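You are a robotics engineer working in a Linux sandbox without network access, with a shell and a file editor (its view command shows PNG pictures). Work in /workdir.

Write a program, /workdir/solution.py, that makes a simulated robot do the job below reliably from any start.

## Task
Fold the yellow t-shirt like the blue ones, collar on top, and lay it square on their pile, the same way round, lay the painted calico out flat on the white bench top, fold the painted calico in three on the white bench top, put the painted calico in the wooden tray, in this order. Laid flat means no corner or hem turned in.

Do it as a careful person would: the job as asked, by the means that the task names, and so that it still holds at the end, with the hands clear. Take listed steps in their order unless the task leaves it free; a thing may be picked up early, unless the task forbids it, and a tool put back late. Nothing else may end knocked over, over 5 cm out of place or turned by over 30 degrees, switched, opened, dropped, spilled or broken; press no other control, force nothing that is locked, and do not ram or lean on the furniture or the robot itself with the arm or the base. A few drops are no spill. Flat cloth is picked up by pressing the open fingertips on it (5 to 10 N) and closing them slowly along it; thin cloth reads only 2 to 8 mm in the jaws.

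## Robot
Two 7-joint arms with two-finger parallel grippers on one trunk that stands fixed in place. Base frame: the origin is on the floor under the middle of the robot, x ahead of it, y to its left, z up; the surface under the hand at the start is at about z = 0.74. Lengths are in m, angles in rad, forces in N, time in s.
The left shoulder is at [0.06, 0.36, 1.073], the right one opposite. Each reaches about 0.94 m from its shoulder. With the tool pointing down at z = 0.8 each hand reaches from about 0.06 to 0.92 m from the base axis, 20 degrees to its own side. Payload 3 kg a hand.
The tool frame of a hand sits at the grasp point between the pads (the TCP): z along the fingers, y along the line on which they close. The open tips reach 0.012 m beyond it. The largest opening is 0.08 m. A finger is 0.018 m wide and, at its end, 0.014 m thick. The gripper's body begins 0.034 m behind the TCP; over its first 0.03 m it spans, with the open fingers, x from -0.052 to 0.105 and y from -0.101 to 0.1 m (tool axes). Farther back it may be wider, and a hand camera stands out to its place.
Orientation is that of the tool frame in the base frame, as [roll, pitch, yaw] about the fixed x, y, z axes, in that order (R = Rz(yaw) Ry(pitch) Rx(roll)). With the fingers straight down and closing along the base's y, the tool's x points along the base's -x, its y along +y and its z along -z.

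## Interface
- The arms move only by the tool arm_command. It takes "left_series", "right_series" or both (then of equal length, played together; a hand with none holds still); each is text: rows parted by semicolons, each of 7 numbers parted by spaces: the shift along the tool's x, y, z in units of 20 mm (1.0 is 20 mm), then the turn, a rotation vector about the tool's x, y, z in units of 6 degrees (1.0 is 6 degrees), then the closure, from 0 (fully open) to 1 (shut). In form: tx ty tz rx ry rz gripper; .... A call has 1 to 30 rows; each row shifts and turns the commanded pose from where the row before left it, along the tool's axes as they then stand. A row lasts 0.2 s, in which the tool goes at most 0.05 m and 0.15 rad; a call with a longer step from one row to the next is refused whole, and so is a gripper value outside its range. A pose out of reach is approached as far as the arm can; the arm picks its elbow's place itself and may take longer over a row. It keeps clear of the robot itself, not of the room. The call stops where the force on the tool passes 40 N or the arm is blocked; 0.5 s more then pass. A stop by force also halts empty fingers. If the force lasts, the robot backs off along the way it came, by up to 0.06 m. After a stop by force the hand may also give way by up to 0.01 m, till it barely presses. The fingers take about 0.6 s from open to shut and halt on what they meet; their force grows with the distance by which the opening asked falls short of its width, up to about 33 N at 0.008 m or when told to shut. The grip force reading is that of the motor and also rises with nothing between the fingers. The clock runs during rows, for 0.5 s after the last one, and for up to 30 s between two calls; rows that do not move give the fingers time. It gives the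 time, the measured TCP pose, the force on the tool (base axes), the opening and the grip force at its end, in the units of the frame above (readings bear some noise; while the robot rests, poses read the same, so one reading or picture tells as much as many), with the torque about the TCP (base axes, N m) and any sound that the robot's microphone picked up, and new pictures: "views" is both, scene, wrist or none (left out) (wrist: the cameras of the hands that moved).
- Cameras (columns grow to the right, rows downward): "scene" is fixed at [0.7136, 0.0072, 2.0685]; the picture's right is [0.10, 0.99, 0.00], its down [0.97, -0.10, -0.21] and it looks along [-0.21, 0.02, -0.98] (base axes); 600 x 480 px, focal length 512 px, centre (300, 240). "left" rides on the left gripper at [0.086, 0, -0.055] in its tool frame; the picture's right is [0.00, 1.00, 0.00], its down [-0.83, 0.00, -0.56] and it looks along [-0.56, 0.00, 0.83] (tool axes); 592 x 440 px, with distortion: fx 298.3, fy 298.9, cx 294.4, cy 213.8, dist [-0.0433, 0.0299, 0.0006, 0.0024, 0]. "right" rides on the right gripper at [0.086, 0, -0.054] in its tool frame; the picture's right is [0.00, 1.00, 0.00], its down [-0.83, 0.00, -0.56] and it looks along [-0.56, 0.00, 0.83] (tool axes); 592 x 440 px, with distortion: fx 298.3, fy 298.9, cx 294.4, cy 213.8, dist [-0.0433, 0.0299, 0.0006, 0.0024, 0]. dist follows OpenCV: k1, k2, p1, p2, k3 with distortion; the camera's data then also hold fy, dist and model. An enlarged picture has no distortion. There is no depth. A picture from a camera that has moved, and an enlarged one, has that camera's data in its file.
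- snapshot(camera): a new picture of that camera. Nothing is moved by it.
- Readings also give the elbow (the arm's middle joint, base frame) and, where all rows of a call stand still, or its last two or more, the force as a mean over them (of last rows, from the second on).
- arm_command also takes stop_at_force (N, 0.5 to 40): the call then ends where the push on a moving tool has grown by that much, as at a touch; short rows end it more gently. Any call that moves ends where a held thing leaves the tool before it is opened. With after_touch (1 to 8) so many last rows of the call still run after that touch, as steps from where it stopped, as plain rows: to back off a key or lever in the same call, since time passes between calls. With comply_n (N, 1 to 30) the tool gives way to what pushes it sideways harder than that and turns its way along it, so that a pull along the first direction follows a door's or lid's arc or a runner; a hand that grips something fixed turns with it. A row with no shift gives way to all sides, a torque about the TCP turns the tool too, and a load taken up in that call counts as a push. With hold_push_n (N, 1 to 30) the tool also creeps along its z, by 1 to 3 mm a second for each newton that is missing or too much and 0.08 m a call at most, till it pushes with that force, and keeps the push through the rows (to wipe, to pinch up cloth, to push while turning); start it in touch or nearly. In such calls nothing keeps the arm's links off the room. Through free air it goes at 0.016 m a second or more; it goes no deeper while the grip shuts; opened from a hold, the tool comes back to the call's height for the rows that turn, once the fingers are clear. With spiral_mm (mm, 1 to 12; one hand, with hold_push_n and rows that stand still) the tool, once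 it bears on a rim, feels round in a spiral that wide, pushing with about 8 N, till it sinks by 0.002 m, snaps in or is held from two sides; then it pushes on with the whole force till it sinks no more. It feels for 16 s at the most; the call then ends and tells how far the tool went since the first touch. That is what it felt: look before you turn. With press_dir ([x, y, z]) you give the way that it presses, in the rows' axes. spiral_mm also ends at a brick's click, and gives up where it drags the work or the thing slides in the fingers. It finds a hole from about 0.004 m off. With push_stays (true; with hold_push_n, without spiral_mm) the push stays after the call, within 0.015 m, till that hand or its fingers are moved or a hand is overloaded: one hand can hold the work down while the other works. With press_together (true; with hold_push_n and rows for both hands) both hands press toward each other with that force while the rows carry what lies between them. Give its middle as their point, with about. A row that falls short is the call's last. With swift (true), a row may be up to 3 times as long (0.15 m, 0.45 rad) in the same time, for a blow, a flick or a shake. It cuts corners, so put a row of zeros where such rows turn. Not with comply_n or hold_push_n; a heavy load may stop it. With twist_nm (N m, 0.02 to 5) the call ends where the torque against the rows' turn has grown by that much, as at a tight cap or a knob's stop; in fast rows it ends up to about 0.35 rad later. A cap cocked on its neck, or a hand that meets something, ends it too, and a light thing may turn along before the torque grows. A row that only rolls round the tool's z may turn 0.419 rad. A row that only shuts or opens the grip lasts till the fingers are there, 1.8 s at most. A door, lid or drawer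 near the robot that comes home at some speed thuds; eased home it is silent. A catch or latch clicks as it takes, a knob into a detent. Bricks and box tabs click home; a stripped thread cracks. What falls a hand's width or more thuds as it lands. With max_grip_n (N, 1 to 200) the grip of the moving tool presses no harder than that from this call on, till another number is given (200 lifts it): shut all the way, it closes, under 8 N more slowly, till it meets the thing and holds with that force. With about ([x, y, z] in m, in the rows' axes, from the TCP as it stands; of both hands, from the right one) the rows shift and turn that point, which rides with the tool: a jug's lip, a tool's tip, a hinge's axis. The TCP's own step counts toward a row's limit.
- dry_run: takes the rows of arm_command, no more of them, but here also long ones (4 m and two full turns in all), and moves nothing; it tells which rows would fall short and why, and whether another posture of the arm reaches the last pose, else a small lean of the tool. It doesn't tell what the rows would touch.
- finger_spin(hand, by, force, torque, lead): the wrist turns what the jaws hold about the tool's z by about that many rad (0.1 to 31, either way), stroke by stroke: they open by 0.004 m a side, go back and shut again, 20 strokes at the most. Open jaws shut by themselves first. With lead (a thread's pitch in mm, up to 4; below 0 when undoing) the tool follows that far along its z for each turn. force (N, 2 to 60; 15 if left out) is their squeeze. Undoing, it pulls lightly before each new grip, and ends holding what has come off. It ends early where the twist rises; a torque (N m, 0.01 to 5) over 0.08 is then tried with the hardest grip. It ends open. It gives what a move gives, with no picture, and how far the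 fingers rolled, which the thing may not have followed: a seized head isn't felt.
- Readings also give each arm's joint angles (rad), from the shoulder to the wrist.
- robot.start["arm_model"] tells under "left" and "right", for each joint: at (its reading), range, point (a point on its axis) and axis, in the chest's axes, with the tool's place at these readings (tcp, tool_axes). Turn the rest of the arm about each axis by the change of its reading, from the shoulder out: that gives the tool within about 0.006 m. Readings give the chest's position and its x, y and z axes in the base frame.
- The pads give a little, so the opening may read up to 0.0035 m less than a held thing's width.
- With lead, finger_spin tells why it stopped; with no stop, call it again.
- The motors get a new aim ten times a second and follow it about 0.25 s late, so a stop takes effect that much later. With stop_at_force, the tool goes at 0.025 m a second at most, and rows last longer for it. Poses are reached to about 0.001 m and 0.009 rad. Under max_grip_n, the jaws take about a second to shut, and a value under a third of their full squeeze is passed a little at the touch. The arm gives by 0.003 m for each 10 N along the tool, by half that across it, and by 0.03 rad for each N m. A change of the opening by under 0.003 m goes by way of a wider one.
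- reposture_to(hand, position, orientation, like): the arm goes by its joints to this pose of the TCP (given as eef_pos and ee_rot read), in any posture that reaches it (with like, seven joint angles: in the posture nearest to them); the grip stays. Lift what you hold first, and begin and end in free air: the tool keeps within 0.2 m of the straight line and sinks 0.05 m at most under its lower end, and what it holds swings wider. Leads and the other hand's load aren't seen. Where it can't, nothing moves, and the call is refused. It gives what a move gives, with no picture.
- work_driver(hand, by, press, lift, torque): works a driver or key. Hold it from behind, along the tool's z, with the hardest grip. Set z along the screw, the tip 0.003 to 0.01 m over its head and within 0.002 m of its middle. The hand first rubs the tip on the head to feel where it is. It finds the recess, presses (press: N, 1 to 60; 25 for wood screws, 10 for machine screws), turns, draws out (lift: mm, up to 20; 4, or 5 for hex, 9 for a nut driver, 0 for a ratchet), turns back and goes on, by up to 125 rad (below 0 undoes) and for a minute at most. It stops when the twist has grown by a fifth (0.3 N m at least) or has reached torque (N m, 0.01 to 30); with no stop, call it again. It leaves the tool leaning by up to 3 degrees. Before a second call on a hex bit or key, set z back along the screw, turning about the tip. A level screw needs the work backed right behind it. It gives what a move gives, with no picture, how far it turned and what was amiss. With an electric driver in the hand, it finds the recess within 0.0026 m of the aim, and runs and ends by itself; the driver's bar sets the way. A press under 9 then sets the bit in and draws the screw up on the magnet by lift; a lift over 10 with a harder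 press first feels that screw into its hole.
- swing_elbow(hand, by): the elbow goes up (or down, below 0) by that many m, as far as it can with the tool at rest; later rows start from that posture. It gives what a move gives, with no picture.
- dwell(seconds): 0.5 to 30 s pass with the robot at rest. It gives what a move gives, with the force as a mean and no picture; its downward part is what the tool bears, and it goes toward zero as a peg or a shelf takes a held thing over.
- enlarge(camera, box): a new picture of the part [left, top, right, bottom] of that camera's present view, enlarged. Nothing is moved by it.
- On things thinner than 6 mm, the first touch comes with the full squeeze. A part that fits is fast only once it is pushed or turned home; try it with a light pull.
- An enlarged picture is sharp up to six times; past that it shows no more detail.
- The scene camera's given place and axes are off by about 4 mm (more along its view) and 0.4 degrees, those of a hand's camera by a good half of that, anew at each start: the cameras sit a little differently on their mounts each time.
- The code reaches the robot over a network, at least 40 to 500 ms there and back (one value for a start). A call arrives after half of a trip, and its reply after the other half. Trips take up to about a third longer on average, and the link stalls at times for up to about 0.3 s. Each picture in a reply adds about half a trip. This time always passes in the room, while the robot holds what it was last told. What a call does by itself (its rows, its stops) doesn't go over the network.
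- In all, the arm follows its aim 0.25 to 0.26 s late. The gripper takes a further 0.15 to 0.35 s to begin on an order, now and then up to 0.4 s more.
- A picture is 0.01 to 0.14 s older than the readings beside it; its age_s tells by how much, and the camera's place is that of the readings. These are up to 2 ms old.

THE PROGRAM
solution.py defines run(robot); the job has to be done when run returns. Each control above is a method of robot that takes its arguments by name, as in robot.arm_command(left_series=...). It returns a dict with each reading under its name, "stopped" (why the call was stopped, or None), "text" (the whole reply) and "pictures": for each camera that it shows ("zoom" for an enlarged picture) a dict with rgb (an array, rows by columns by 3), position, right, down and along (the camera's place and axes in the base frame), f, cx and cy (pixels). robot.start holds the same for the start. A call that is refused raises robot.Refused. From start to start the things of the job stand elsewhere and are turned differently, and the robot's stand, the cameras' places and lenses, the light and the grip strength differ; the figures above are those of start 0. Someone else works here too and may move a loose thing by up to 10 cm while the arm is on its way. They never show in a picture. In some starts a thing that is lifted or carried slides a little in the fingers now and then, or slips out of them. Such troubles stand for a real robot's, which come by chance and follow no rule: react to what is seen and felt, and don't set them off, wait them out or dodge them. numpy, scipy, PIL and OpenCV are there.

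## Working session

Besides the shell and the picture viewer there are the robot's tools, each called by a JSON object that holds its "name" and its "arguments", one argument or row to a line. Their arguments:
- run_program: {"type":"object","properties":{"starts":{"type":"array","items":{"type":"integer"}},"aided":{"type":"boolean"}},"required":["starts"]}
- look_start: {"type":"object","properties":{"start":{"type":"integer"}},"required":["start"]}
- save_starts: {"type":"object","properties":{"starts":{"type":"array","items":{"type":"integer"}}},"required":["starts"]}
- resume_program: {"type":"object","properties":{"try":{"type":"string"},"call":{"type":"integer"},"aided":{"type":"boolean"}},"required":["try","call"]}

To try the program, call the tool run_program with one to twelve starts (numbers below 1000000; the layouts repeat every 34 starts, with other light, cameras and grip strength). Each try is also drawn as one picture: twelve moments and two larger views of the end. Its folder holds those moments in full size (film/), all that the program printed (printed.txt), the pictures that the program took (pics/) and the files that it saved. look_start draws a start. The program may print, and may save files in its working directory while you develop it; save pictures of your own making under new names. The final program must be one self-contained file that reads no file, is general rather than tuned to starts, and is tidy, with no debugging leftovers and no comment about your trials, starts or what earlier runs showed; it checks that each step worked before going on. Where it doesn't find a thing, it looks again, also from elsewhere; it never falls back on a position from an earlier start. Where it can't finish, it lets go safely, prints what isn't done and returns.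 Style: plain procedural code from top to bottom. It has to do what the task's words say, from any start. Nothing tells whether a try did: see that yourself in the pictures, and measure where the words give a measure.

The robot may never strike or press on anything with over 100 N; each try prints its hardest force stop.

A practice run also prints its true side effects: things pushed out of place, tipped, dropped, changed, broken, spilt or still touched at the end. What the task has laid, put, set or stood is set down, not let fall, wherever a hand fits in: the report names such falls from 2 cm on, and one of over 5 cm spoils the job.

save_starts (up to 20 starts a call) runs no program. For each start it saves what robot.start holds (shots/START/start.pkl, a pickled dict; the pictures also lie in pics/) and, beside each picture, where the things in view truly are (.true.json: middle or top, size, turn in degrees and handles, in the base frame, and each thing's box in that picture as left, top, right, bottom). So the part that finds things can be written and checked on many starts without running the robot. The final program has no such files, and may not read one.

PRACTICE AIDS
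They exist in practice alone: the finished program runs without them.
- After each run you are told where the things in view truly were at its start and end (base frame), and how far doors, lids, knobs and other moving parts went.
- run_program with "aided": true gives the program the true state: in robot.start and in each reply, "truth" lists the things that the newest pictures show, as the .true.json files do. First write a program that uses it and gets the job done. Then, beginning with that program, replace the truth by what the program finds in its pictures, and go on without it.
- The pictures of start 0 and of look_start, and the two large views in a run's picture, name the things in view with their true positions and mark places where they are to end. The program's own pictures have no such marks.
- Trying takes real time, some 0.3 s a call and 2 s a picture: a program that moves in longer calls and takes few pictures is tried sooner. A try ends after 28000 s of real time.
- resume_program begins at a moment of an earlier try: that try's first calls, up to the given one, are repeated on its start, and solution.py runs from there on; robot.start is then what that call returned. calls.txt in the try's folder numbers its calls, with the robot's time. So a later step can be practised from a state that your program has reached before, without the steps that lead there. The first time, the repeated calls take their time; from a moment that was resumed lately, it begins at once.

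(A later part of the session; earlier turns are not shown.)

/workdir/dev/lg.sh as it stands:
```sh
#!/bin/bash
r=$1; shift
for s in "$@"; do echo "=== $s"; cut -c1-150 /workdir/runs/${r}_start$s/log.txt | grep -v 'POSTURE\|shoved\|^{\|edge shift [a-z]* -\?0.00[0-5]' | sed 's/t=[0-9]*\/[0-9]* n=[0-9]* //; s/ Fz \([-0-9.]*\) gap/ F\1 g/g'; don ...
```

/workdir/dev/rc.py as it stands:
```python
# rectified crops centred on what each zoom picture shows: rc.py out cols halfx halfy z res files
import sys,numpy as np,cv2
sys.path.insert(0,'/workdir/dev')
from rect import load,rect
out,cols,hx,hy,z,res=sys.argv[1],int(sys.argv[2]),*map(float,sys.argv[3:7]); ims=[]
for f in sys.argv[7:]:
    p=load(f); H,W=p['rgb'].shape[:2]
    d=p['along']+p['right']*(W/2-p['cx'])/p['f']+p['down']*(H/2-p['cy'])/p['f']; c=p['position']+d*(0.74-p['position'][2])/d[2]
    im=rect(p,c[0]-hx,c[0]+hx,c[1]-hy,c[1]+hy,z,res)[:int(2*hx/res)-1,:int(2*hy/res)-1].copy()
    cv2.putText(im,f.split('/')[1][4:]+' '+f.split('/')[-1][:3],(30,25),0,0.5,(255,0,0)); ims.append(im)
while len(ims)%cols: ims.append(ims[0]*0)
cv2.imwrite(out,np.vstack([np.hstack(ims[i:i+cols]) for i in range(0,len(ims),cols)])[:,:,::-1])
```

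{"name": "run_program", "arguments": {
  "starts": [4,5,6,8,11,18,1,25,20,22,27,33]
}}

```text
start 4: the program ran to its end; ended at 129 s after 37 calls; force stops 0; side effects: none; picture: runs/013_start4/film.png
truly, at the start (base frame, m): yellow t-shirt middle [0.512, 0.134, 0.742]; painted calico middle [0.712, -0.326, 0.741]; white bench top top [0.597, 0.1, 0.74], turned -90.0 degrees; calico tray top [0.467, 0.525, 0.745], turned 0.0 degrees; folded blue t-shirt middle [0.404, -0.272, 0.771], turned -86.0 degrees; folded blue t-shirt middle [0.404, -0.267, 0.75], turned -89.0 degrees; wooden tray middle [0.467, 0.525, 0.752], turned 0.0 degrees
truly, at the end (base frame, m): yellow t-shirt middle [0.824, 0.562, 0.768]; painted calico middle [0.501, 0.539, 0.757]; white bench top top [0.597, 0.1, 0.74], turned -90.0 degrees; calico tray top [0.467, 0.525, 0.745], turned 0.0 degrees

start 5: the program ran to its end; ended at 142 s after 42 calls; force stops 0; side effects: none; picture: runs/013_start5/film.png
truly, at the start (base frame, m): yellow t-shirt middle [0.516, 0.088, 0.742]; painted calico middle [0.699, -0.347, 0.741]; white bench top top [0.597, 0.05, 0.74], turned -90.0 degrees; calico tray top [0.467, 0.475, 0.745], turned 0.0 degrees; folded blue t-shirt middle [0.405, -0.328, 0.771], turned -88.0 degrees; folded blue t-shirt middle [0.404, -0.324, 0.75], turned -91.0 degrees; wooden tray middle [0.467, 0.475, 0.752], turned 0.0 degrees
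truly, at the end (base frame, m): yellow t-shirt middle [0.825, 0.508, 0.767]; painted calico middle [0.469, 0.489, 0.758]; white bench top top [0.597, 0.05, 0.74], turned -90.0 degrees; calico tray top [0.467, 0.475, 0.745], turned 0.0 degrees

start 6: the program ran to its end; ended at 127 s after 38 calls; force stops 0; side effects: none; picture: runs/013_start6/film.png
truly, at the start (base frame, m): yellow t-shirt middle [0.478, 0.12, 0.742]; painted calico middle [0.686, -0.32, 0.741]; white bench top top [0.547, 0.1, 0.74], turned -90.0 degrees; calico tray top [0.425, 0.549, 0.745], turned -165.0 degrees; folded blue t-shirt middle [0.353, -0.278, 0.771], turned -92.0 degrees; folded blue t-shirt middle [0.352, -0.277, 0.75], turned -95.0 degrees
truly, at the end (base frame, m): yellow t-shirt middle [0.82, 0.573, 0.767]; painted calico middle [0.438, 0.554, 0.754]; white bench top top [0.547, 0.1, 0.74], turned -90.0 degrees; calico tray top [0.425, 0.549, 0.745], turned -165.0 degrees

start 8: the program ran to its end; ended at 131 s after 38 calls; force stops 0; side effects: none; picture: runs/013_start8/film.png
truly, at the start (base frame, m): yellow t-shirt middle [0.588, 0.147, 0.742]; painted calico middle [0.767, -0.295, 0.741]; white bench top top [0.647, 0.1, 0.74], turned -90.0 degrees; calico tray top [0.517, 0.525, 0.745], turned 0.0 degrees; folded blue t-shirt middle [0.46, -0.263, 0.771], turned -86.0 degrees; folded blue t-shirt middle [0.461, -0.258, 0.75], turned -89.0 degrees
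truly, at the end (base frame, m): yellow t-shirt middle [0.831, 0.553, 0.767]; painted calico middle [0.524, 0.516, 0.756]; white bench top top [0.647, 0.1, 0.74], turned -90.0 degrees; calico tray top [0.517, 0.525, 0.745], turned 0.0 degrees

start 11: the program ran to its end; ended at 128 s after 37 calls; force stops 0; side effects: none; picture: runs/013_start11/film.png
truly, at the start (base frame, m): yellow t-shirt middle [0.566, 0.044, 0.742]; painted calico middle [0.754, -0.382, 0.741]; white bench top top [0.647, 0.0, 0.74], turned -90.0 degrees; calico tray top [0.517, 0.425, 0.745], turned 0.0 degrees; folded blue t-shirt middle [0.449, -0.383, 0.771], turned -90.0 degrees; folded blue t-shirt middle [0.448, -0.381, 0.75], turned -93.0 degrees
truly, at the end (base frame, m): yellow t-shirt middle [0.822, 0.444, 0.766]; painted calico middle [0.54, 0.383, 0.762]; white bench top top [0.647, 0.0, 0.74], turned -90.0 degrees; calico tray top [0.517, 0.425, 0.745], turned 0.0 degrees

start 18: the program ran to its end; ended at 129 s after 38 calls; force stops 0; side effects: none; picture: runs/013_start18/film.png
truly, at the start (base frame, m): yellow t-shirt middle [0.458, 0.136, 0.742]; painted calico middle [0.694, -0.327, 0.741]; white bench top top [0.547, 0.1, 0.74], turned -90.0 degrees; calico tray top [0.417, 0.525, 0.745], turned 0.0 degrees; folded blue t-shirt middle [0.357, -0.261, 0.771], turned -89.0 degrees; folded blue t-shirt middle [0.356, -0.258, 0.75], turned -91.0 degrees; wooden tray middle [0.417, 0.525, 0.752], turned 0.0 degrees
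truly, at the end (base frame, m): yellow t-shirt middle [0.818, 0.56, 0.768]; painted calico middle [0.419, 0.511, 0.753]; white bench top top [0.547, 0.1, 0.74], turned -90.0 degrees; calico tray top [0.417, 0.525, 0.745], turned 0.0 degrees

start 1: the program ran to its end; ended at 162 s after 48 calls; force stops 0; side effects: none; picture: runs/013_start1/film.png
truly, at the start (base frame, m): yellow t-shirt middle [0.587, 0.088, 0.742]; painted calico middle [0.722, -0.366, 0.751]; white bench top top [0.647, 0.05, 0.74], turned -90.0 degrees; calico tray top [0.517, 0.475, 0.745], turned 0.0 degrees; folded blue t-shirt middle [0.453, -0.261, 0.771], turned -87.0 degrees; wooden tray middle [0.517, 0.475, 0.752], turned 0.0 degrees
truly, at the end (base frame, m): yellow t-shirt middle [0.822, 0.515, 0.766]; painted calico middle [0.55, 0.468, 0.756]; white bench top top [0.647, 0.05, 0.74], turned -90.0 degrees; calico tray top [0.517, 0.475, 0.745], turned 0.0 degrees

start 25: the program ran to its end; ended at 156 s after 48 calls; force stops 0; side effects: none; picture: runs/013_start25/film.png
truly, at the start (base frame, m): yellow t-shirt middle [0.561, 0.028, 0.742]; painted calico middle [0.722, -0.416, 0.751]; white bench top top [0.647, 0.0, 0.74], turned -90.0 degrees; calico tray top [0.517, 0.425, 0.745], turned 0.0 degrees; folded blue t-shirt middle [0.448, -0.338, 0.771], turned -90.0 degrees; folded blue t-shirt middle [0.447, -0.336, 0.75], turned -93.0 degrees; wooden tray middle [0.517, 0.425, 0.752], turned 0.0 degrees
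truly, at the end (base frame, m): yellow t-shirt middle [0.825, 0.458, 0.769]; painted calico middle [0.539, 0.421, 0.758]; white bench top top [0.647, 0.0, 0.74], turned -90.0 degrees; calico tray top [0.517, 0.425, 0.745], turned 0.0 degrees

start 20: the program ran to its end; ended at 148 s after 45 calls; force stops 0; side effects: none; picture: runs/013_start20/film.png
truly, at the start (base frame, m): yellow t-shirt middle [0.443, 0.133, 0.742]; painted calico middle [0.65, -0.325, 0.741]; white bench top top [0.547, 0.1, 0.74], turned -90.0 degrees; calico tray top [0.417, 0.525, 0.745], turned 0.0 degrees; folded blue t-shirt middle [0.353, -0.249, 0.771], turned -85.0 degrees; folded blue t-shirt middle [0.354, -0.243, 0.75], turned -88.0 degrees; wooden tray middle [0.417, 0.525, 0.752], turned 0.0 degrees
truly, at the end (base frame, m): yellow t-shirt middle [0.82, 0.55, 0.769]; painted calico middle [0.415, 0.512, 0.754]; white bench top top [0.547, 0.1, 0.74], turned -90.0 degrees; calico tray top [0.417, 0.525, 0.745], turned 0.0 degrees

start 22: the program ran to its end; ended at 168 s after 49 calls; force stops 0; side effects: none; picture: runs/013_start22/film.png
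truly, at the start (base frame, m): yellow t-shirt middle [0.581, 0.032, 0.742]; painted calico middle [0.702, -0.435, 0.741]; white bench top top [0.597, 0.0, 0.74], turned -90.0 degrees; calico tray top [0.467, 0.425, 0.745], turned 0.0 degrees; folded blue t-shirt middle [0.401, -0.366, 0.771], turned -92.0 degrees; folded blue t-shirt middle [0.4, -0.365, 0.75], turned -95.0 degrees; wooden tray middle [0.467, 0.425, 0.752], turned 0.0 degrees
truly, at the end (base frame, m): yellow t-shirt middle [0.824, 0.442, 0.766]; painted calico middle [0.51, 0.366, 0.758]; white bench top top [0.597, 0.0, 0.74], turned -90.0 degrees; calico tray top [0.467, 0.425, 0.745], turned 0.0 degrees

start 27: the program ran to its end; ended at 195 s after 57 calls; force stops 0; side effects: none; picture: runs/013_start27/film.png
truly, at the start (base frame, m): yellow t-shirt middle [0.521, 0.085, 0.742]; painted calico middle [0.716, -0.336, 0.741]; white bench top top [0.597, 0.05, 0.74], turned -90.0 degrees; calico tray top [0.467, 0.475, 0.745], turned 0.0 degrees; folded blue t-shirt middle [0.405, -0.313, 0.771], turned -89.0 degrees; folded blue t-shirt middle [0.403, -0.31, 0.75], turned -91.0 degrees; wooden tray middle [0.467, 0.475, 0.752], turned 0.0 degrees
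truly, at the end (base frame, m): yellow t-shirt middle [0.823, 0.502, 0.768]; painted calico middle [0.492, 0.467, 0.758]; white bench top top [0.597, 0.05, 0.74], turned -90.0 degrees; calico tray top [0.467, 0.475, 0.745], turned 0.0 degrees

start 33: the program ran to its end; ended at 191 s after 53 calls; force stops 0; side effects: none; picture: runs/013_start33/film.png
truly, at the start (base frame, m): yellow t-shirt middle [0.561, 0.131, 0.742]; painted calico middle [0.766, -0.333, 0.741]; white bench top top [0.647, 0.1, 0.74], turned -90.0 degrees; calico tray top [0.517, 0.525, 0.745], turned 0.0 degrees; folded blue t-shirt middle [0.455, -0.263, 0.771], turned -89.0 degrees; folded blue t-shirt middle [0.453, -0.26, 0.75], turned -91.0 degrees; wooden tray middle [0.517, 0.525, 0.752], turned 0.0 degrees
truly, at the end (base frame, m): yellow t-shirt middle [0.817, 0.553, 0.766]; painted calico middle [0.531, 0.53, 0.755]; white bench top top [0.647, 0.1, 0.74], turned -90.0 degrees; calico tray top [0.517, 0.525, 0.745], turned 0.0 degrees
```

```bash
cd /workdir; bash dev/lg.sh 013 4 5 6 8 11 18 1 25 20 22 27 33 | grep -v 'calico\|pulled\|\[end\|\[over\|\[lifted' | sed 's/| \([lr]\) [-0-9.]* [-0-9.]* /\1 /g'; ls runs/013_start4/pics | grep png | tr '\n' ' '
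```

```text
=== 4
edge shift left None
[pinched] l 0.7548 F6.8 g 3.3 gf 40
  2.8000e-01] 112417
brought [4.730e-01 5.900e-02 8.989e+01 4.160e-01 4.300e-01 2.660e-01 2.810e-01] 112386
edge shift left None
edge shift right None
STOP stopped in row 14 (right hand): the held thing left the tool; the commanded pose is now the measured one
[pinched] l 0.7544 F0.4 g 5.4 gf 0 r 0.7547 F0.9 g 7.1 gf 1
[zed] l 0.7628 F0.6 g 1.9 gf 40 r 0.7604 F0.4 g 2.2 gf 19
folded [ 0.467  0.174 -6.353  0.274  0.281  0.149  0.159] 40545
[pinched] l 0.7555 F6.4 g 2.6 gf 17
[in tray] l 0.7649 F-1.2 g 2.3 gf 17
=== 5
edge shift left None
[pinched] l 0.7547 F7.2 g 4.1 gf 21
  2.8000e-01] 112542
brought [4.7500e-01 5.0000e-02 8.9884e+01 4.1800e-01 4.3100e-01 2.6600e-01
 2.8000e-01] 112807
edge shift left None
edge shift right None
[pinched] l 0.7541 F6.7 g 10.1 gf 19 r 0.7540 F9.0 g 0.0 gf 14
edge shift left None
edge shift right None
[pinched] l 0.7537 F5.5 g 2.6 gf 6 r 0.7538 F6.0 g 0.2 gf 14
[zed] l 0.8191 F0.9 g 0.0 gf 16 r 0.8177 F0.2 g 0.0 gf 16
folded [ 0.494  0.037 -3.103  0.264  0.271  0.401  0.425] 106114
[pinched] l 0.7539 F6.9 g 2.6 gf 21
[in tray] l 0.7642 F1.3 g 2.3 gf 20
=== 6
edge shift left None
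[pinched] l 0.7547 F8.2 g 3.2 gf 36
  2.7700e-01] 109929
brought [4.7500e-01 5.1000e-02 8.9899e+01 4.1300e-01 4.2600e-01 2.6200e-01
 2.7600e-01] 109626
edge shift left None
edge shift right None
[pinched] l 0.7542 F6.0 g 8.9 gf 28 r 0.7539 F8.0 g 2.5 gf 25
[zed] l 0.7586 F0.7 g 3.4 gf 8 r 0.7604 F-0.2 g 2.5 gf 25
folded [0.475 0.149 3.314 0.266 0.269 0.156 0.174] 41744
[pinched] l 0.7618 F10.8 g 3.9 gf 36
[in tray] l 0.7686 F16.9 g 2.4 gf 36
=== 8
edge shift left None
[pinched] l 0.7548 F6.7 g 3.5 gf 28
brought [5.0000e-01 6.0000e-02 9.0066e+01 4.1400e-01 4.2700e-01 2.6400e-01
 2.8000e-01] 110994
edge shift left None
edge shift right None
[pinched] l 0.7540 F4.3 g 2.4 gf 41 r 0.7542 F4.5 g 2.0 gf 41
[zed] l 0.7601 F0.7 g 2.4 gf 41 r 0.7673 F10.2 g 2.0 gf 41
folded [0.498 0.178 0.455 0.271 0.274 0.139 0.15 ] 38003
[pinched] l 0.7553 F9.0 g 2.4 gf 41
[in tray] l 0.7647 F-0.6 g 2.5 gf 41
=== 11
edge shift left None
[pinched] l 0.7545 F7.0 g 3.6 gf 25
  2.8000e-01] 111574
brought [4.9200e-01 5.2000e-02 9.0019e+01 4.1500e-01 4.2900e-01 2.6600e-01
 2.8100e-01] 111840
edge shift left None
edge shift right None
STOP stopped in row 12 (right hand): the held thing left the tool; the commanded pose is now the measured one
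[pinched] l 0.7542 F1.2 g 13.9 gf 0 r 0.7545 F0.4 g 13.9 gf 0
[zed] l 0.7613 F1.1 g 1.8 gf 25 r 0.7608 F0.4 g 0.0 gf 20
folded [ 0.519  0.147 11.719  0.265  0.31   0.247  0.301] 64649
[pinched] l 0.7546 F6.8 g 3.3 gf 22
[in tray] l 0.7655 F0.8 g 3.0 gf 21
=== 18
edge shift left None
[pinched] l 0.7546 F7.2 g 3.5 gf 27
 2.8200e-01] 113063
brought [4.7200e-01 6.4000e-02 9.0013e+01 4.1700e-01 4.3100e-01 2.6700e-01
 2.8200e-01] 113187
edge shift left None
edge shift right None
[pinched] l 0.7541 F7.1 g 2.4 gf 27 r 0.7540 F6.1 g 2.7 gf 27
[zed] l 0.7595 F1.5 g 2.4 gf 27 r 0.7605 F1.2 g 2.7 gf 28
folded [0.474 0.184 1.96  0.272 0.274 0.139 0.152] 38053
[pinched] l 0.7547 F10.9 g 6.3 gf 12
[in tray] l 0.7659 F-0.6 g 5.1 gf 27
=== 1
edge shift left None
[pinched] l 0.7547 F6.9 g 3.0 gf 38
  2.7100e-01] 96090
brought [4.9900e-01 6.2000e-02 8.9153e+01 3.9200e-01 4.1500e-01 2.5800e-01
 2.8000e-01] 98904
[stretched] l 0.7541 F4.1 g 29.5 gf 0 r 0.7541 F5.3 g 30.0 gf 0
stretched [4.9300e-01 4.0000e-02 8.9746e+01 4.1100e-01 4.2300e-01 2.5900e-01
 2.7200e-01] 107660
[stretched] l 0.7539 F3.5 g 29.5 gf 0 r 0.7541 F4.3 g 30.0 gf 0
stretched [4.930e-01 4.200e-02 8.986e+01 4.130e-01 4.230e-01 2.590e-01 2.730e-01] 108023
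edge shift left None
edge shift right None
[pinched] l 0.7539 F5.9 g 2.4 gf 38 r 0.7539 F7.3 g 2.5 gf 38
[zed] l 0.7586 F2.5 g 2.6 gf 38 r 0.7586 F0.7 g 2.5 gf 38
folded [ 0.494  0.159 -1.238  0.272  0.278  0.166  0.182] 45324
[pinched] l 0.7562 F7.0 g 2.2 gf 38
[in tray] l 0.7631 F1.1 g 2.2 gf 38
=== 25
edge shift left None
[pinched] l 0.7548 F7.1 g 3.8 gf 23
  2.680e-01] 87355
brought [4.8700e-01 5.3000e-02 9.0813e+01 3.6700e-01 3.8000e-01 2.5000e-01
 2.6800e-01] 91074
[stretched] l 0.7540 F4.4 g 30.0 gf 0 r 0.7543 F3.2 g 30.2 gf 0
stretched [4.8200e-01 4.2000e-02 9.1739e+01 4.0900e-01 4.2600e-01 2.5500e-01
 2.6800e-01] 105439
[stretched] l 0.7539 F3.2 g 29.9 gf 0 r 0.7540 F4.6 g 30.2 gf 0
stretched [4.8500e-01 4.2000e-02 9.1202e+01 4.1300e-01 4.2800e-01 2.5900e-01
 2.7400e-01] 107922
edge shift left None
edge shift right None
STOP stopped in row 13 (right hand): the held thing left the tool; the commanded pose is now the measured one
[pinched] l 0.7543 F0.7 g 15.4 gf 3 r 0.7541 F1.1 g 8.6 gf 0
[zed] l 0.7626 F0.4 g 0.1 gf 18 r 0.7631 F0.2 g 0.2 gf 18
folded [0.488 0.038 0.129 0.263 0.273 0.393 0.408] 103899
[pinched] l 0.7536 F7.5 g 3.2 gf 5
[in tray] l 0.7641 F0.5 g 2.9 gf 4
=== 20
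edge shift left None
[pinched] l 0.7545 F6.5 g 3.1 gf 39
brought [4.7300e-01 7.3000e-02 8.9842e+01 4.1600e-01 4.3200e-01 2.6600e-01
 2.8000e-01] 112445
edge shift left None
[pinched] l 0.7539 F7.7 g 2.5 gf 37 r 0.7538 F8.2 g 2.3 gf 38
[folded] l 0.7566 F1.2 g 2.5 gf 38 r 0.7575 F0.8 g 2.3 gf 38
flap [4.7200e-01 2.3000e-02 9.0097e+01 2.6600e-01 2.8300e-01 2.7000e-01
 2.7700e-01] 72953
edge shift left 0.0065
edge shift right 0.0105
[pinched] l 0.7538 F8.0 g 2.3 gf 38 r 0.7538 F7.9 g 2.2 gf 38
[folded] l 0.7587 F0.9 g 2.3 gf 38 r 0.7566 F2.1 g 2.2 gf 38
flap [0.475 0.067 4.179 0.275 0.277 0.129 0.138] 35721
[pinched] l 0.7563 F9.4 g 9.1 gf 28
[in tray] l 0.7656 F5.6 g 4.1 gf 10
=== 22
edge shift left None
[pinched] l 0.7548 F6.8 g 3.6 gf 22
  2.8000e-01] 111946
brought [4.7500e-01 5.2000e-02 8.9407e+01 4.1500e-01 4.2900e-01 2.6600e-01
 2.7900e-01] 111697
[pinched] l 0.7542 F6.0 g 2.2 gf 5 r 0.7538 F7.3 g 2.8 gf 3
[folded] l 0.7574 F0.8 g 2.2 gf 5 r 0.7573 F0.3 g 2.7 gf 2
flap [ 4.7200e-01 -4.0000e-03  8.7592e+01  2.6300e-01  2.7500e-01  2.6700e-01
  2.7400e-01] 71304
edge shift right 0.0135
[pinched] l 0.7540 F7.1 g 2.2 gf 22 r 0.7539 F5.6 g 9.7 gf 22
[folded] l 0.7576 F7.4 g 2.0 gf 22 r 0.7585 F6.1 g 2.4 gf 6
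flap [ 0.479  0.06  -3.15   0.274  0.28   0.126  0.132] 34539
[pinched] l 0.7578 F5.8 g 0.3 gf 17
edge shift left 0.0095
[pinched] l 0.7585 F11.9 g 2.9 gf 22
[in tray] l 0.7662 F0.7 g 2.6 gf 22
=== 27
edge shift left None
[pinched] l 0.7546 F7.6 g 3.6 gf 32
  2.7900e-01] 111836
brought [4.7200e-01 5.2000e-02 8.9578e+01 4.1500e-01 4.3000e-01 2.6600e-01
 2.7900e-01] 111823
edge shift left None
[pinched] l 0.7535 F6.6 g 7.1 gf 5 r 0.7534 F8.0 g 7.2 gf 3
STOP stopped in row 3 (left hand): the held thing left the tool; the commanded pose is now the measured one
[folded] l 0.7656 F1.5 g 0.0 gf 22 r 0.7654 F1.7 g 0.2 gf 17
flap [4.7200e-01 4.5000e-02 8.9811e+01 4.0200e-01 4.1600e-01 2.6500e-01
 2.7800e-01] 108178
edge shift right 0.0105
[pinched] l 0.7539 F8.8 g 0.0 gf 14 r 0.7541 F2.1 g 0.0 gf 24
edge shift right 0.0175
[pinched] l 0.7538 F7.5 g 0.1 gf 16 r 0.7537 F10.5 g 0.1 gf 9
edge shift left 0.0065
edge shift right 0.0205
[pinched] l 0.7538 F7.5 g 0.0 gf 17 r 0.7534 F22.2 g 0.0 gf 12
[folded] l 0.7574 F0.4 g 0.0 gf 24 r 0.7658 F0.2 g 0.0 gf 24
flap [0.471 0.04  0.723 0.265 0.277 0.412 0.425] 110281
[pinched] l 0.7539 F8.2 g 0.0 gf 24
[pinched] l 0.7538 F9.0 g 6.6 gf 26
[in tray] l 0.7648 F-0.4 g 1.9 gf 12
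=== 33
edge shift left None
[pinched] l 0.7546 F6.4 g 4.0 gf 24
  2.7700e-01] 111152
brought [4.9500e-01 6.1000e-02 8.9483e+01 4.1400e-01 4.3000e-01 2.6400e-01
 2.7900e-01] 111314
edge shift left None
STOP stopped in row 12 (right hand): the held thing left the tool; the commanded pose is now the measured one
[pinched] l 0.7552 F3.0 g 9.9 gf 18 r 0.7542 F1.6 g 6.0 gf 0
[folded] l 0.7644 F9.9 g 2.0 gf 31 r 0.7588 F-0.3 g 0.1 gf 24
flap [5.0300e-01 2.8000e-02 8.6307e+01 3.1900e-01 3.8600e-01 2.6100e-01
 2.7200e-01] 80066
edge shift right 0.0095
[pinched] l 0.7539 F8.3 g 0.0 gf 24 r 0.7537 F10.5 g 8.9 gf 27
edge shift left None
edge shift right 0.0135
[pinched] l 0.7540 F10.1 g 0.0 gf 24 r 0.7543 F9.7 g 2.3 gf 31
edge shift left None
[pinched] l 0.7539 F8.9 g 0.0 gf 24 r 0.7539 F4.7 g 3.0 gf 9
[folded] l 0.7611 F0.5 g 0.2 gf 24 r 0.7620 F0.6 g 0.2 gf 24
flap [ 5.0700e-01  7.0000e-03 -1.2161e+01  2.5900e-01  2.6600e-01  3.1000e-01
  3.7200e-01] 76981
[pinched] l 0.7537 F5.1 g 2.4 gf 30
[in tray] l 0.7623 F0.0 g 2.4 gf 30
000_left.png 000_right.png 000_scene.png 001_left.png 001_right.png 004_zoom.png 005_scene.png 006_zoom.png 007_left.png 015_zoom.png 023_zoom.png 030_zoom.png 031_left.png 031_right.png 034_left.png 034_right.png 036_left.png 036_right.png 041_zoom.png 042_left.png 045_left.png 048_left.png 048_scene.png 049_left.png 053_zoom.png 
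```

```bash
cd /workdir; fs=""; for s in 4 6 8 18 1 11 20 22; do fs="$fs $(ls runs/013_start$s/pics/*zoom.png | tail -2 | head -1)"; done; python3 dev/rect.py /tmp/a.png 4 0.31,0.66,-0.06,0.32,0.745,0.001 $fs; fs=""; for s in 4 6 8 18 1 20 22 11; do fs="$fs $(ls runs/013_start$s/pics/*zoom.png | tail -1)"; done; python3 dev/rc.py /tmp/b.png 4 0.2 0.16 0.755 0.001 $fs
```

```text
(no output)
```

View /tmp/a.png

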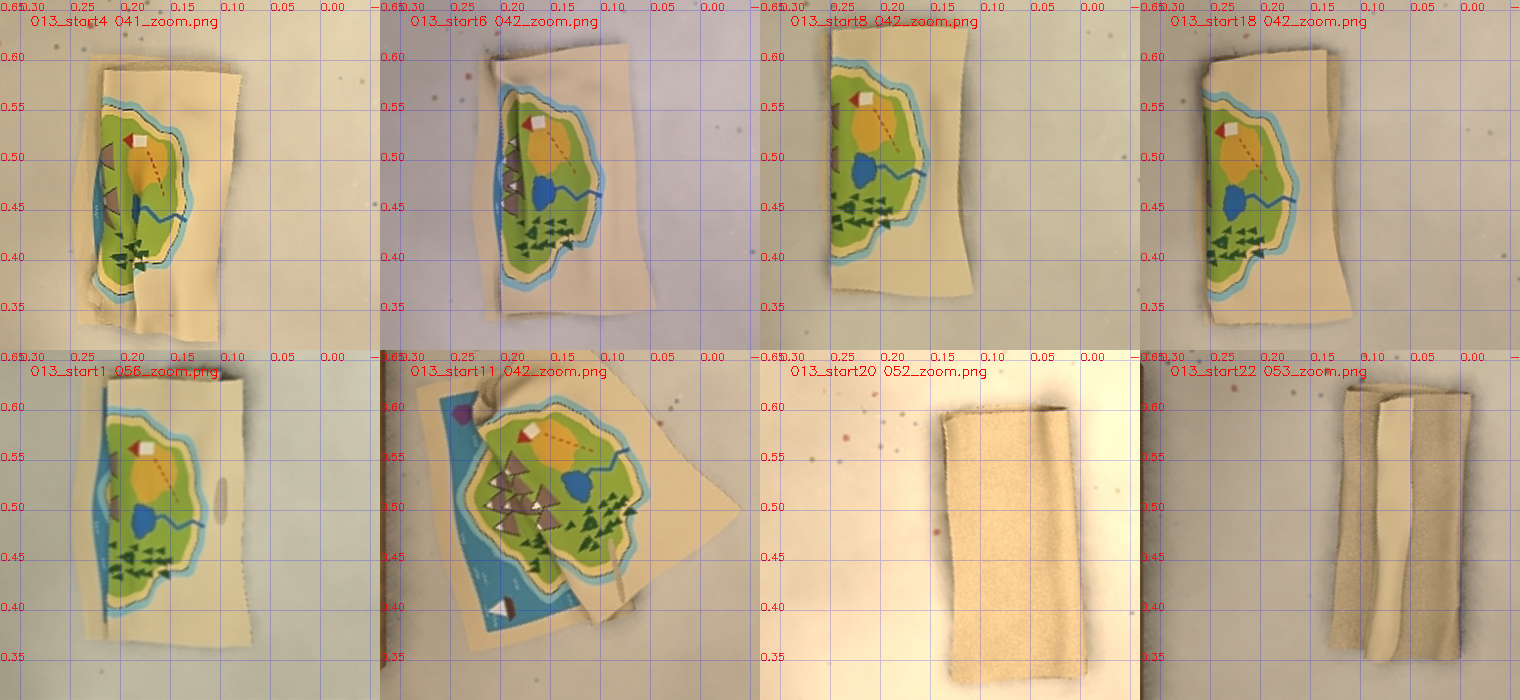

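View /tmp/b.png

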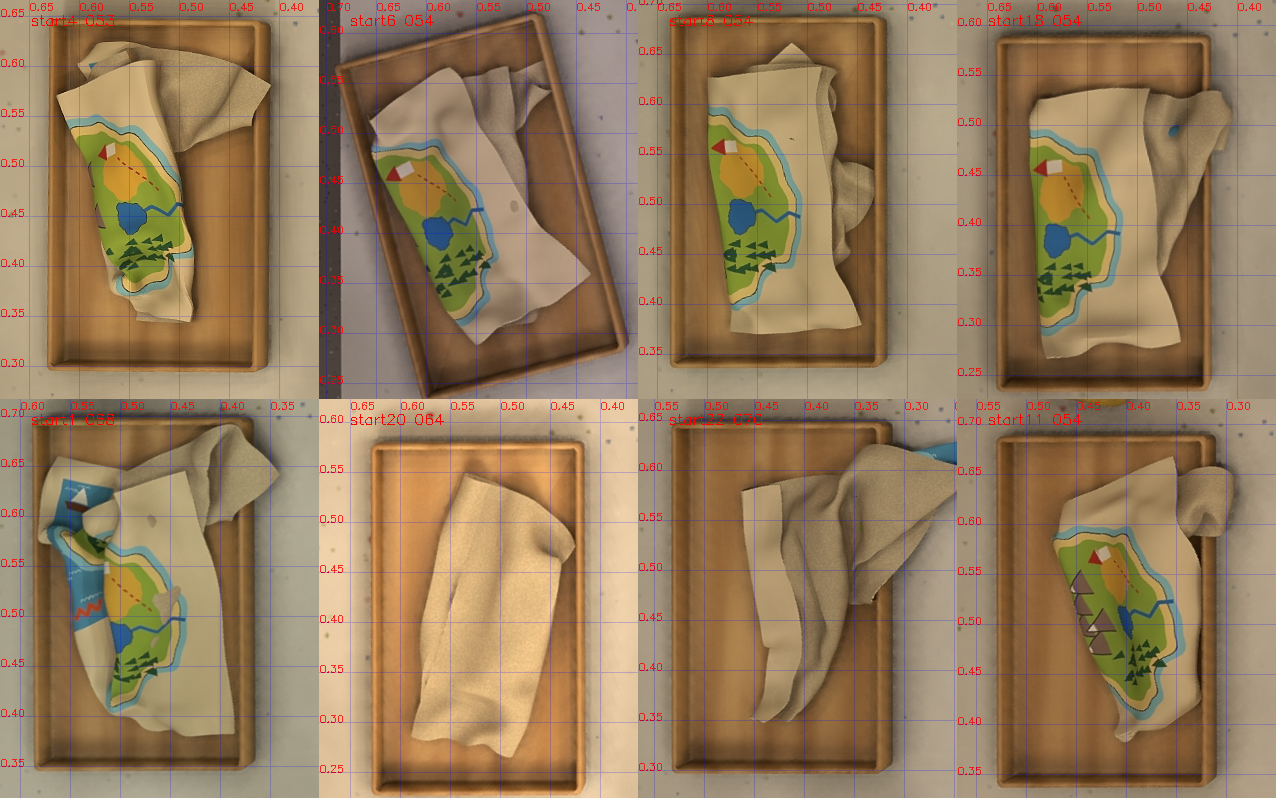

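```bash
cd /workdir; cat > dev/tips.py <<'P'
import sys,cv2,numpy as np
out,cols=sys.argv[1],int(sys.argv[2]); ims=[]
for f in sys.argv[3:]:
    im=cv2.imread(f)[200:380,185:405]; im=cv2.resize(im,None,fx=1.6,fy=1.6,interpolation=cv2.INTER_CUBIC)
    cv2.putText(im,f.split('/')[1][9:]+' '+f.split('/')[-1][:-4],(3,14),0,0.5,(0,0,255)); ims.append(im)
while len(ims)%cols: ims.append(ims[0]*0)
cv2.imwrite(out,np.vstack([np.hstack(ims[i:i+cols]) for i in range(0,len(ims),cols)]))
P
for s in 20 22 27; do ls runs/013_start$s/pics | grep png | tail -22 | tr '\n' ' '; echo; done; grep -n 'hold_push' runs/013_start20/calls.txt | cut -c1-200 | tail -3; tail -25 runs/013_start20/calls.txt | cut -c1-160
```

```text
005_scene.png 006_zoom.png 007_left.png 016_zoom.png 024_zoom.png 031_zoom.png 032_left.png 032_right.png 035_left.png 035_right.png 041_zoom.png 043_left.png 043_right.png 046_left.png 046_right.png 052_zoom.png 053_left.png 056_left.png 059_left.png 059_scene.png 060_left.png 064_zoom.png 
007_left.png 016_zoom.png 025_zoom.png 032_zoom.png 033_left.png 033_right.png 036_left.png 036_right.png 043_zoom.png 044_left.png 044_right.png 047_left.png 047_right.png 053_zoom.png 054_left.png 057_left.png 060_left.png 062_left.png 065_left.png 065_scene.png 066_left.png 070_zoom.png 
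041_zoom.png 042_left.png 042_right.png 045_left.png 045_right.png 048_left.png 048_right.png 051_left.png 051_right.png 054_left.png 054_right.png 057_left.png 057_right.png 065_zoom.png 066_left.png 068_left.png 071_left.png 073_left.png 076_left.png 076_scene.png 077_left.png 081_zoom.png 
21 62.5 s arm_command
22 62.6 s enlarge
23 69.2 s arm_command
24 70.5 s arm_command
25 76.4 s arm_command
26 79.9 s arm_command
27 82.9 s arm_command
28 88.0 s arm_command
29 88.1 s enlarge
30 93.8 s arm_command
31 95.2 s arm_command
32 100.6 s arm_command
33 104.3 s arm_command
34 107.3 s arm_command
35 112.7 s arm_command
36 112.9 s enlarge
37 117.8 s arm_command
38 119.1 s arm_command
39 124.2 s arm_command
40 127.3 s arm_command
41 131.7 s arm_command
42 136.5 s arm_command
43 143.4 s arm_command
44 148.0 s arm_command
45 148.1 s enlarge
```

```bash
cd /workdir; R=runs/013_start; python3 dev/tips.py /tmp/a.png 4 ${R}20/pics/035_left.png ${R}20/pics/046_right.png ${R}20/pics/056_left.png ${R}20/pics/059_left.png ${R}22/pics/036_left.png ${R}22/pics/047_right.png ${R}27/pics/036_left.png ${R}27/pics/045_left.png ${R}8/pics/0{35,46}_left.png ${R}18/pics/0{35,46}_left.png 2>&1 | tail -1; ls ${R}8/pics ${R}18/pics | grep left | tr '\n' ' '
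```

```text
TypeError: 'NoneType' object is not subscriptable
000_left.json 000_left.png 001_left.json 001_left.png 007_left.json 007_left.png 032_left.json 032_left.png 035_left.json 035_left.png 037_left.json 037_left.png 043_left.json 043_left.png 046_left.json 046_left.png 049_left.json 049_left.png 050_left.json 050_left.png 000_left.json 000_left.png 001_left.json 001_left.png 007_left.json 007_left.png 033_left.json 033_left.png 036_left.json 036_left.png 037_left.json 037_left.png 043_left.json 043_left.png 046_left.json 046_left.png 049_left.json 049_left.png 050_left.json 050_left.png 
```

View /tmp/a.png

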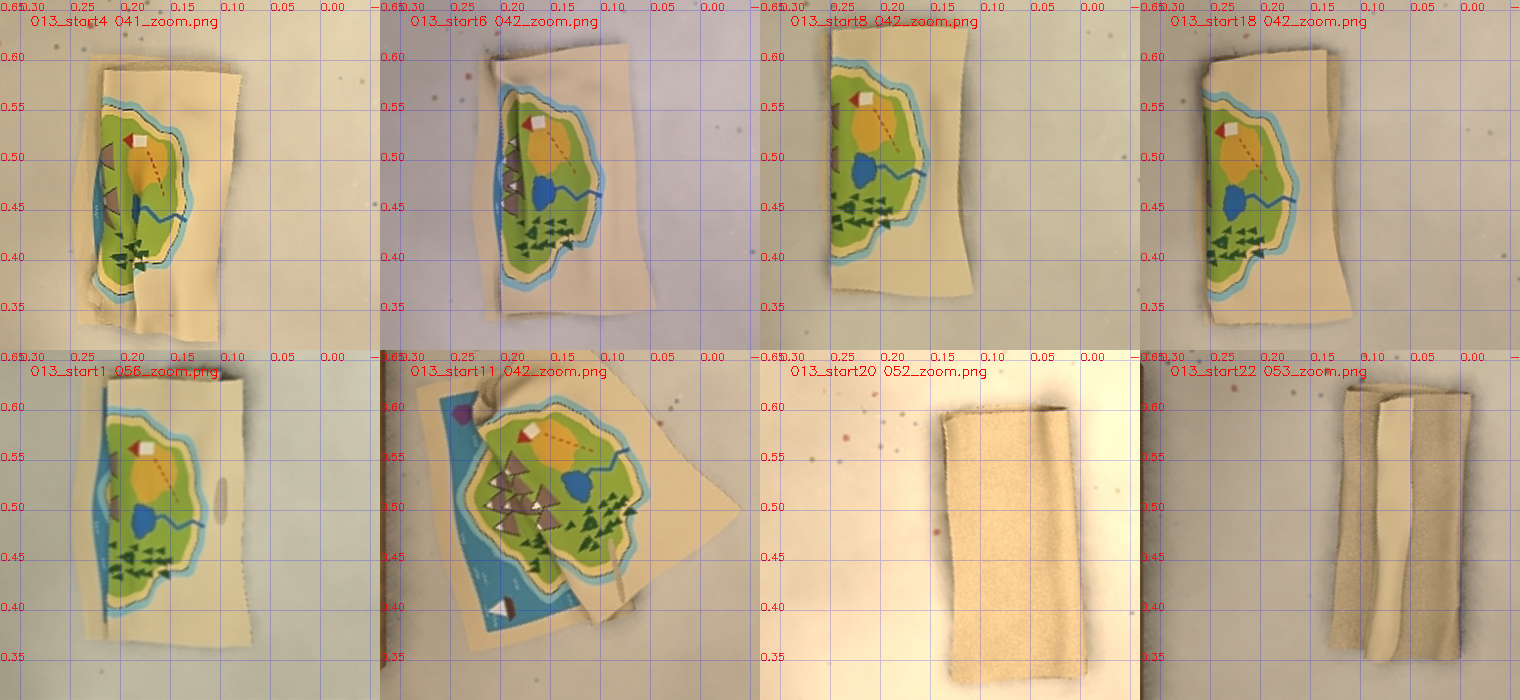

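```bash
cd /workdir; R=runs/013_start; python3 dev/tips.py /tmp/c.png 4 ${R}20/pics/035_left.png ${R}20/pics/046_right.png ${R}20/pics/056_left.png ${R}20/pics/059_left.png ${R}22/pics/036_left.png ${R}22/pics/047_right.png ${R}27/pics/036_left.png ${R}27/pics/045_left.png ${R}8/pics/0{35,46}_left.png ${R}18/pics/0{36,46}_left.png 2>&1 | tail -1
```

```text
TypeError: 'NoneType' object is not subscriptable
```

View /tmp/c.png

```text
The path /tmp/c.png does not exist. Please provide a valid path.
```

```bash
cd /workdir; R=runs/013_start; for s in 8 18 27; do ls $R$s/pics | grep left.png | tr '\n' ' '; echo; done; fs=""; for f in ${R}20/pics/035_left.png ${R}20/pics/046_right.png ${R}20/pics/056_left.png ${R}20/pics/059_left.png ${R}22/pics/036_left.png ${R}22/pics/047_right.png ${R}27/pics/03[56]_left.png ${R}27/pics/045_left.png ${R}8/pics/0{35,46}_left.png ${R}18/pics/0{36,46}_left.png; do [ -f $f ] && fs="$fs $f"; done; python3 dev/tips.py /tmp/c.png 4 $fs
```

```text
000_left.png 001_left.png 007_left.png 033_left.png 036_left.png 037_left.png 043_left.png 046_left.png 049_left.png 050_left.png 
000_left.png 001_left.png 007_left.png 032_left.png 035_left.png 037_left.png 043_left.png 046_left.png 049_left.png 050_left.png 
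000_left.png 001_left.png 007_left.png 032_left.png 035_left.png 042_left.png 045_left.png 048_left.png 051_left.png 054_left.png 057_left.png 066_left.png 068_left.png 071_left.png 073_left.png 076_left.png 077_left.png 
```

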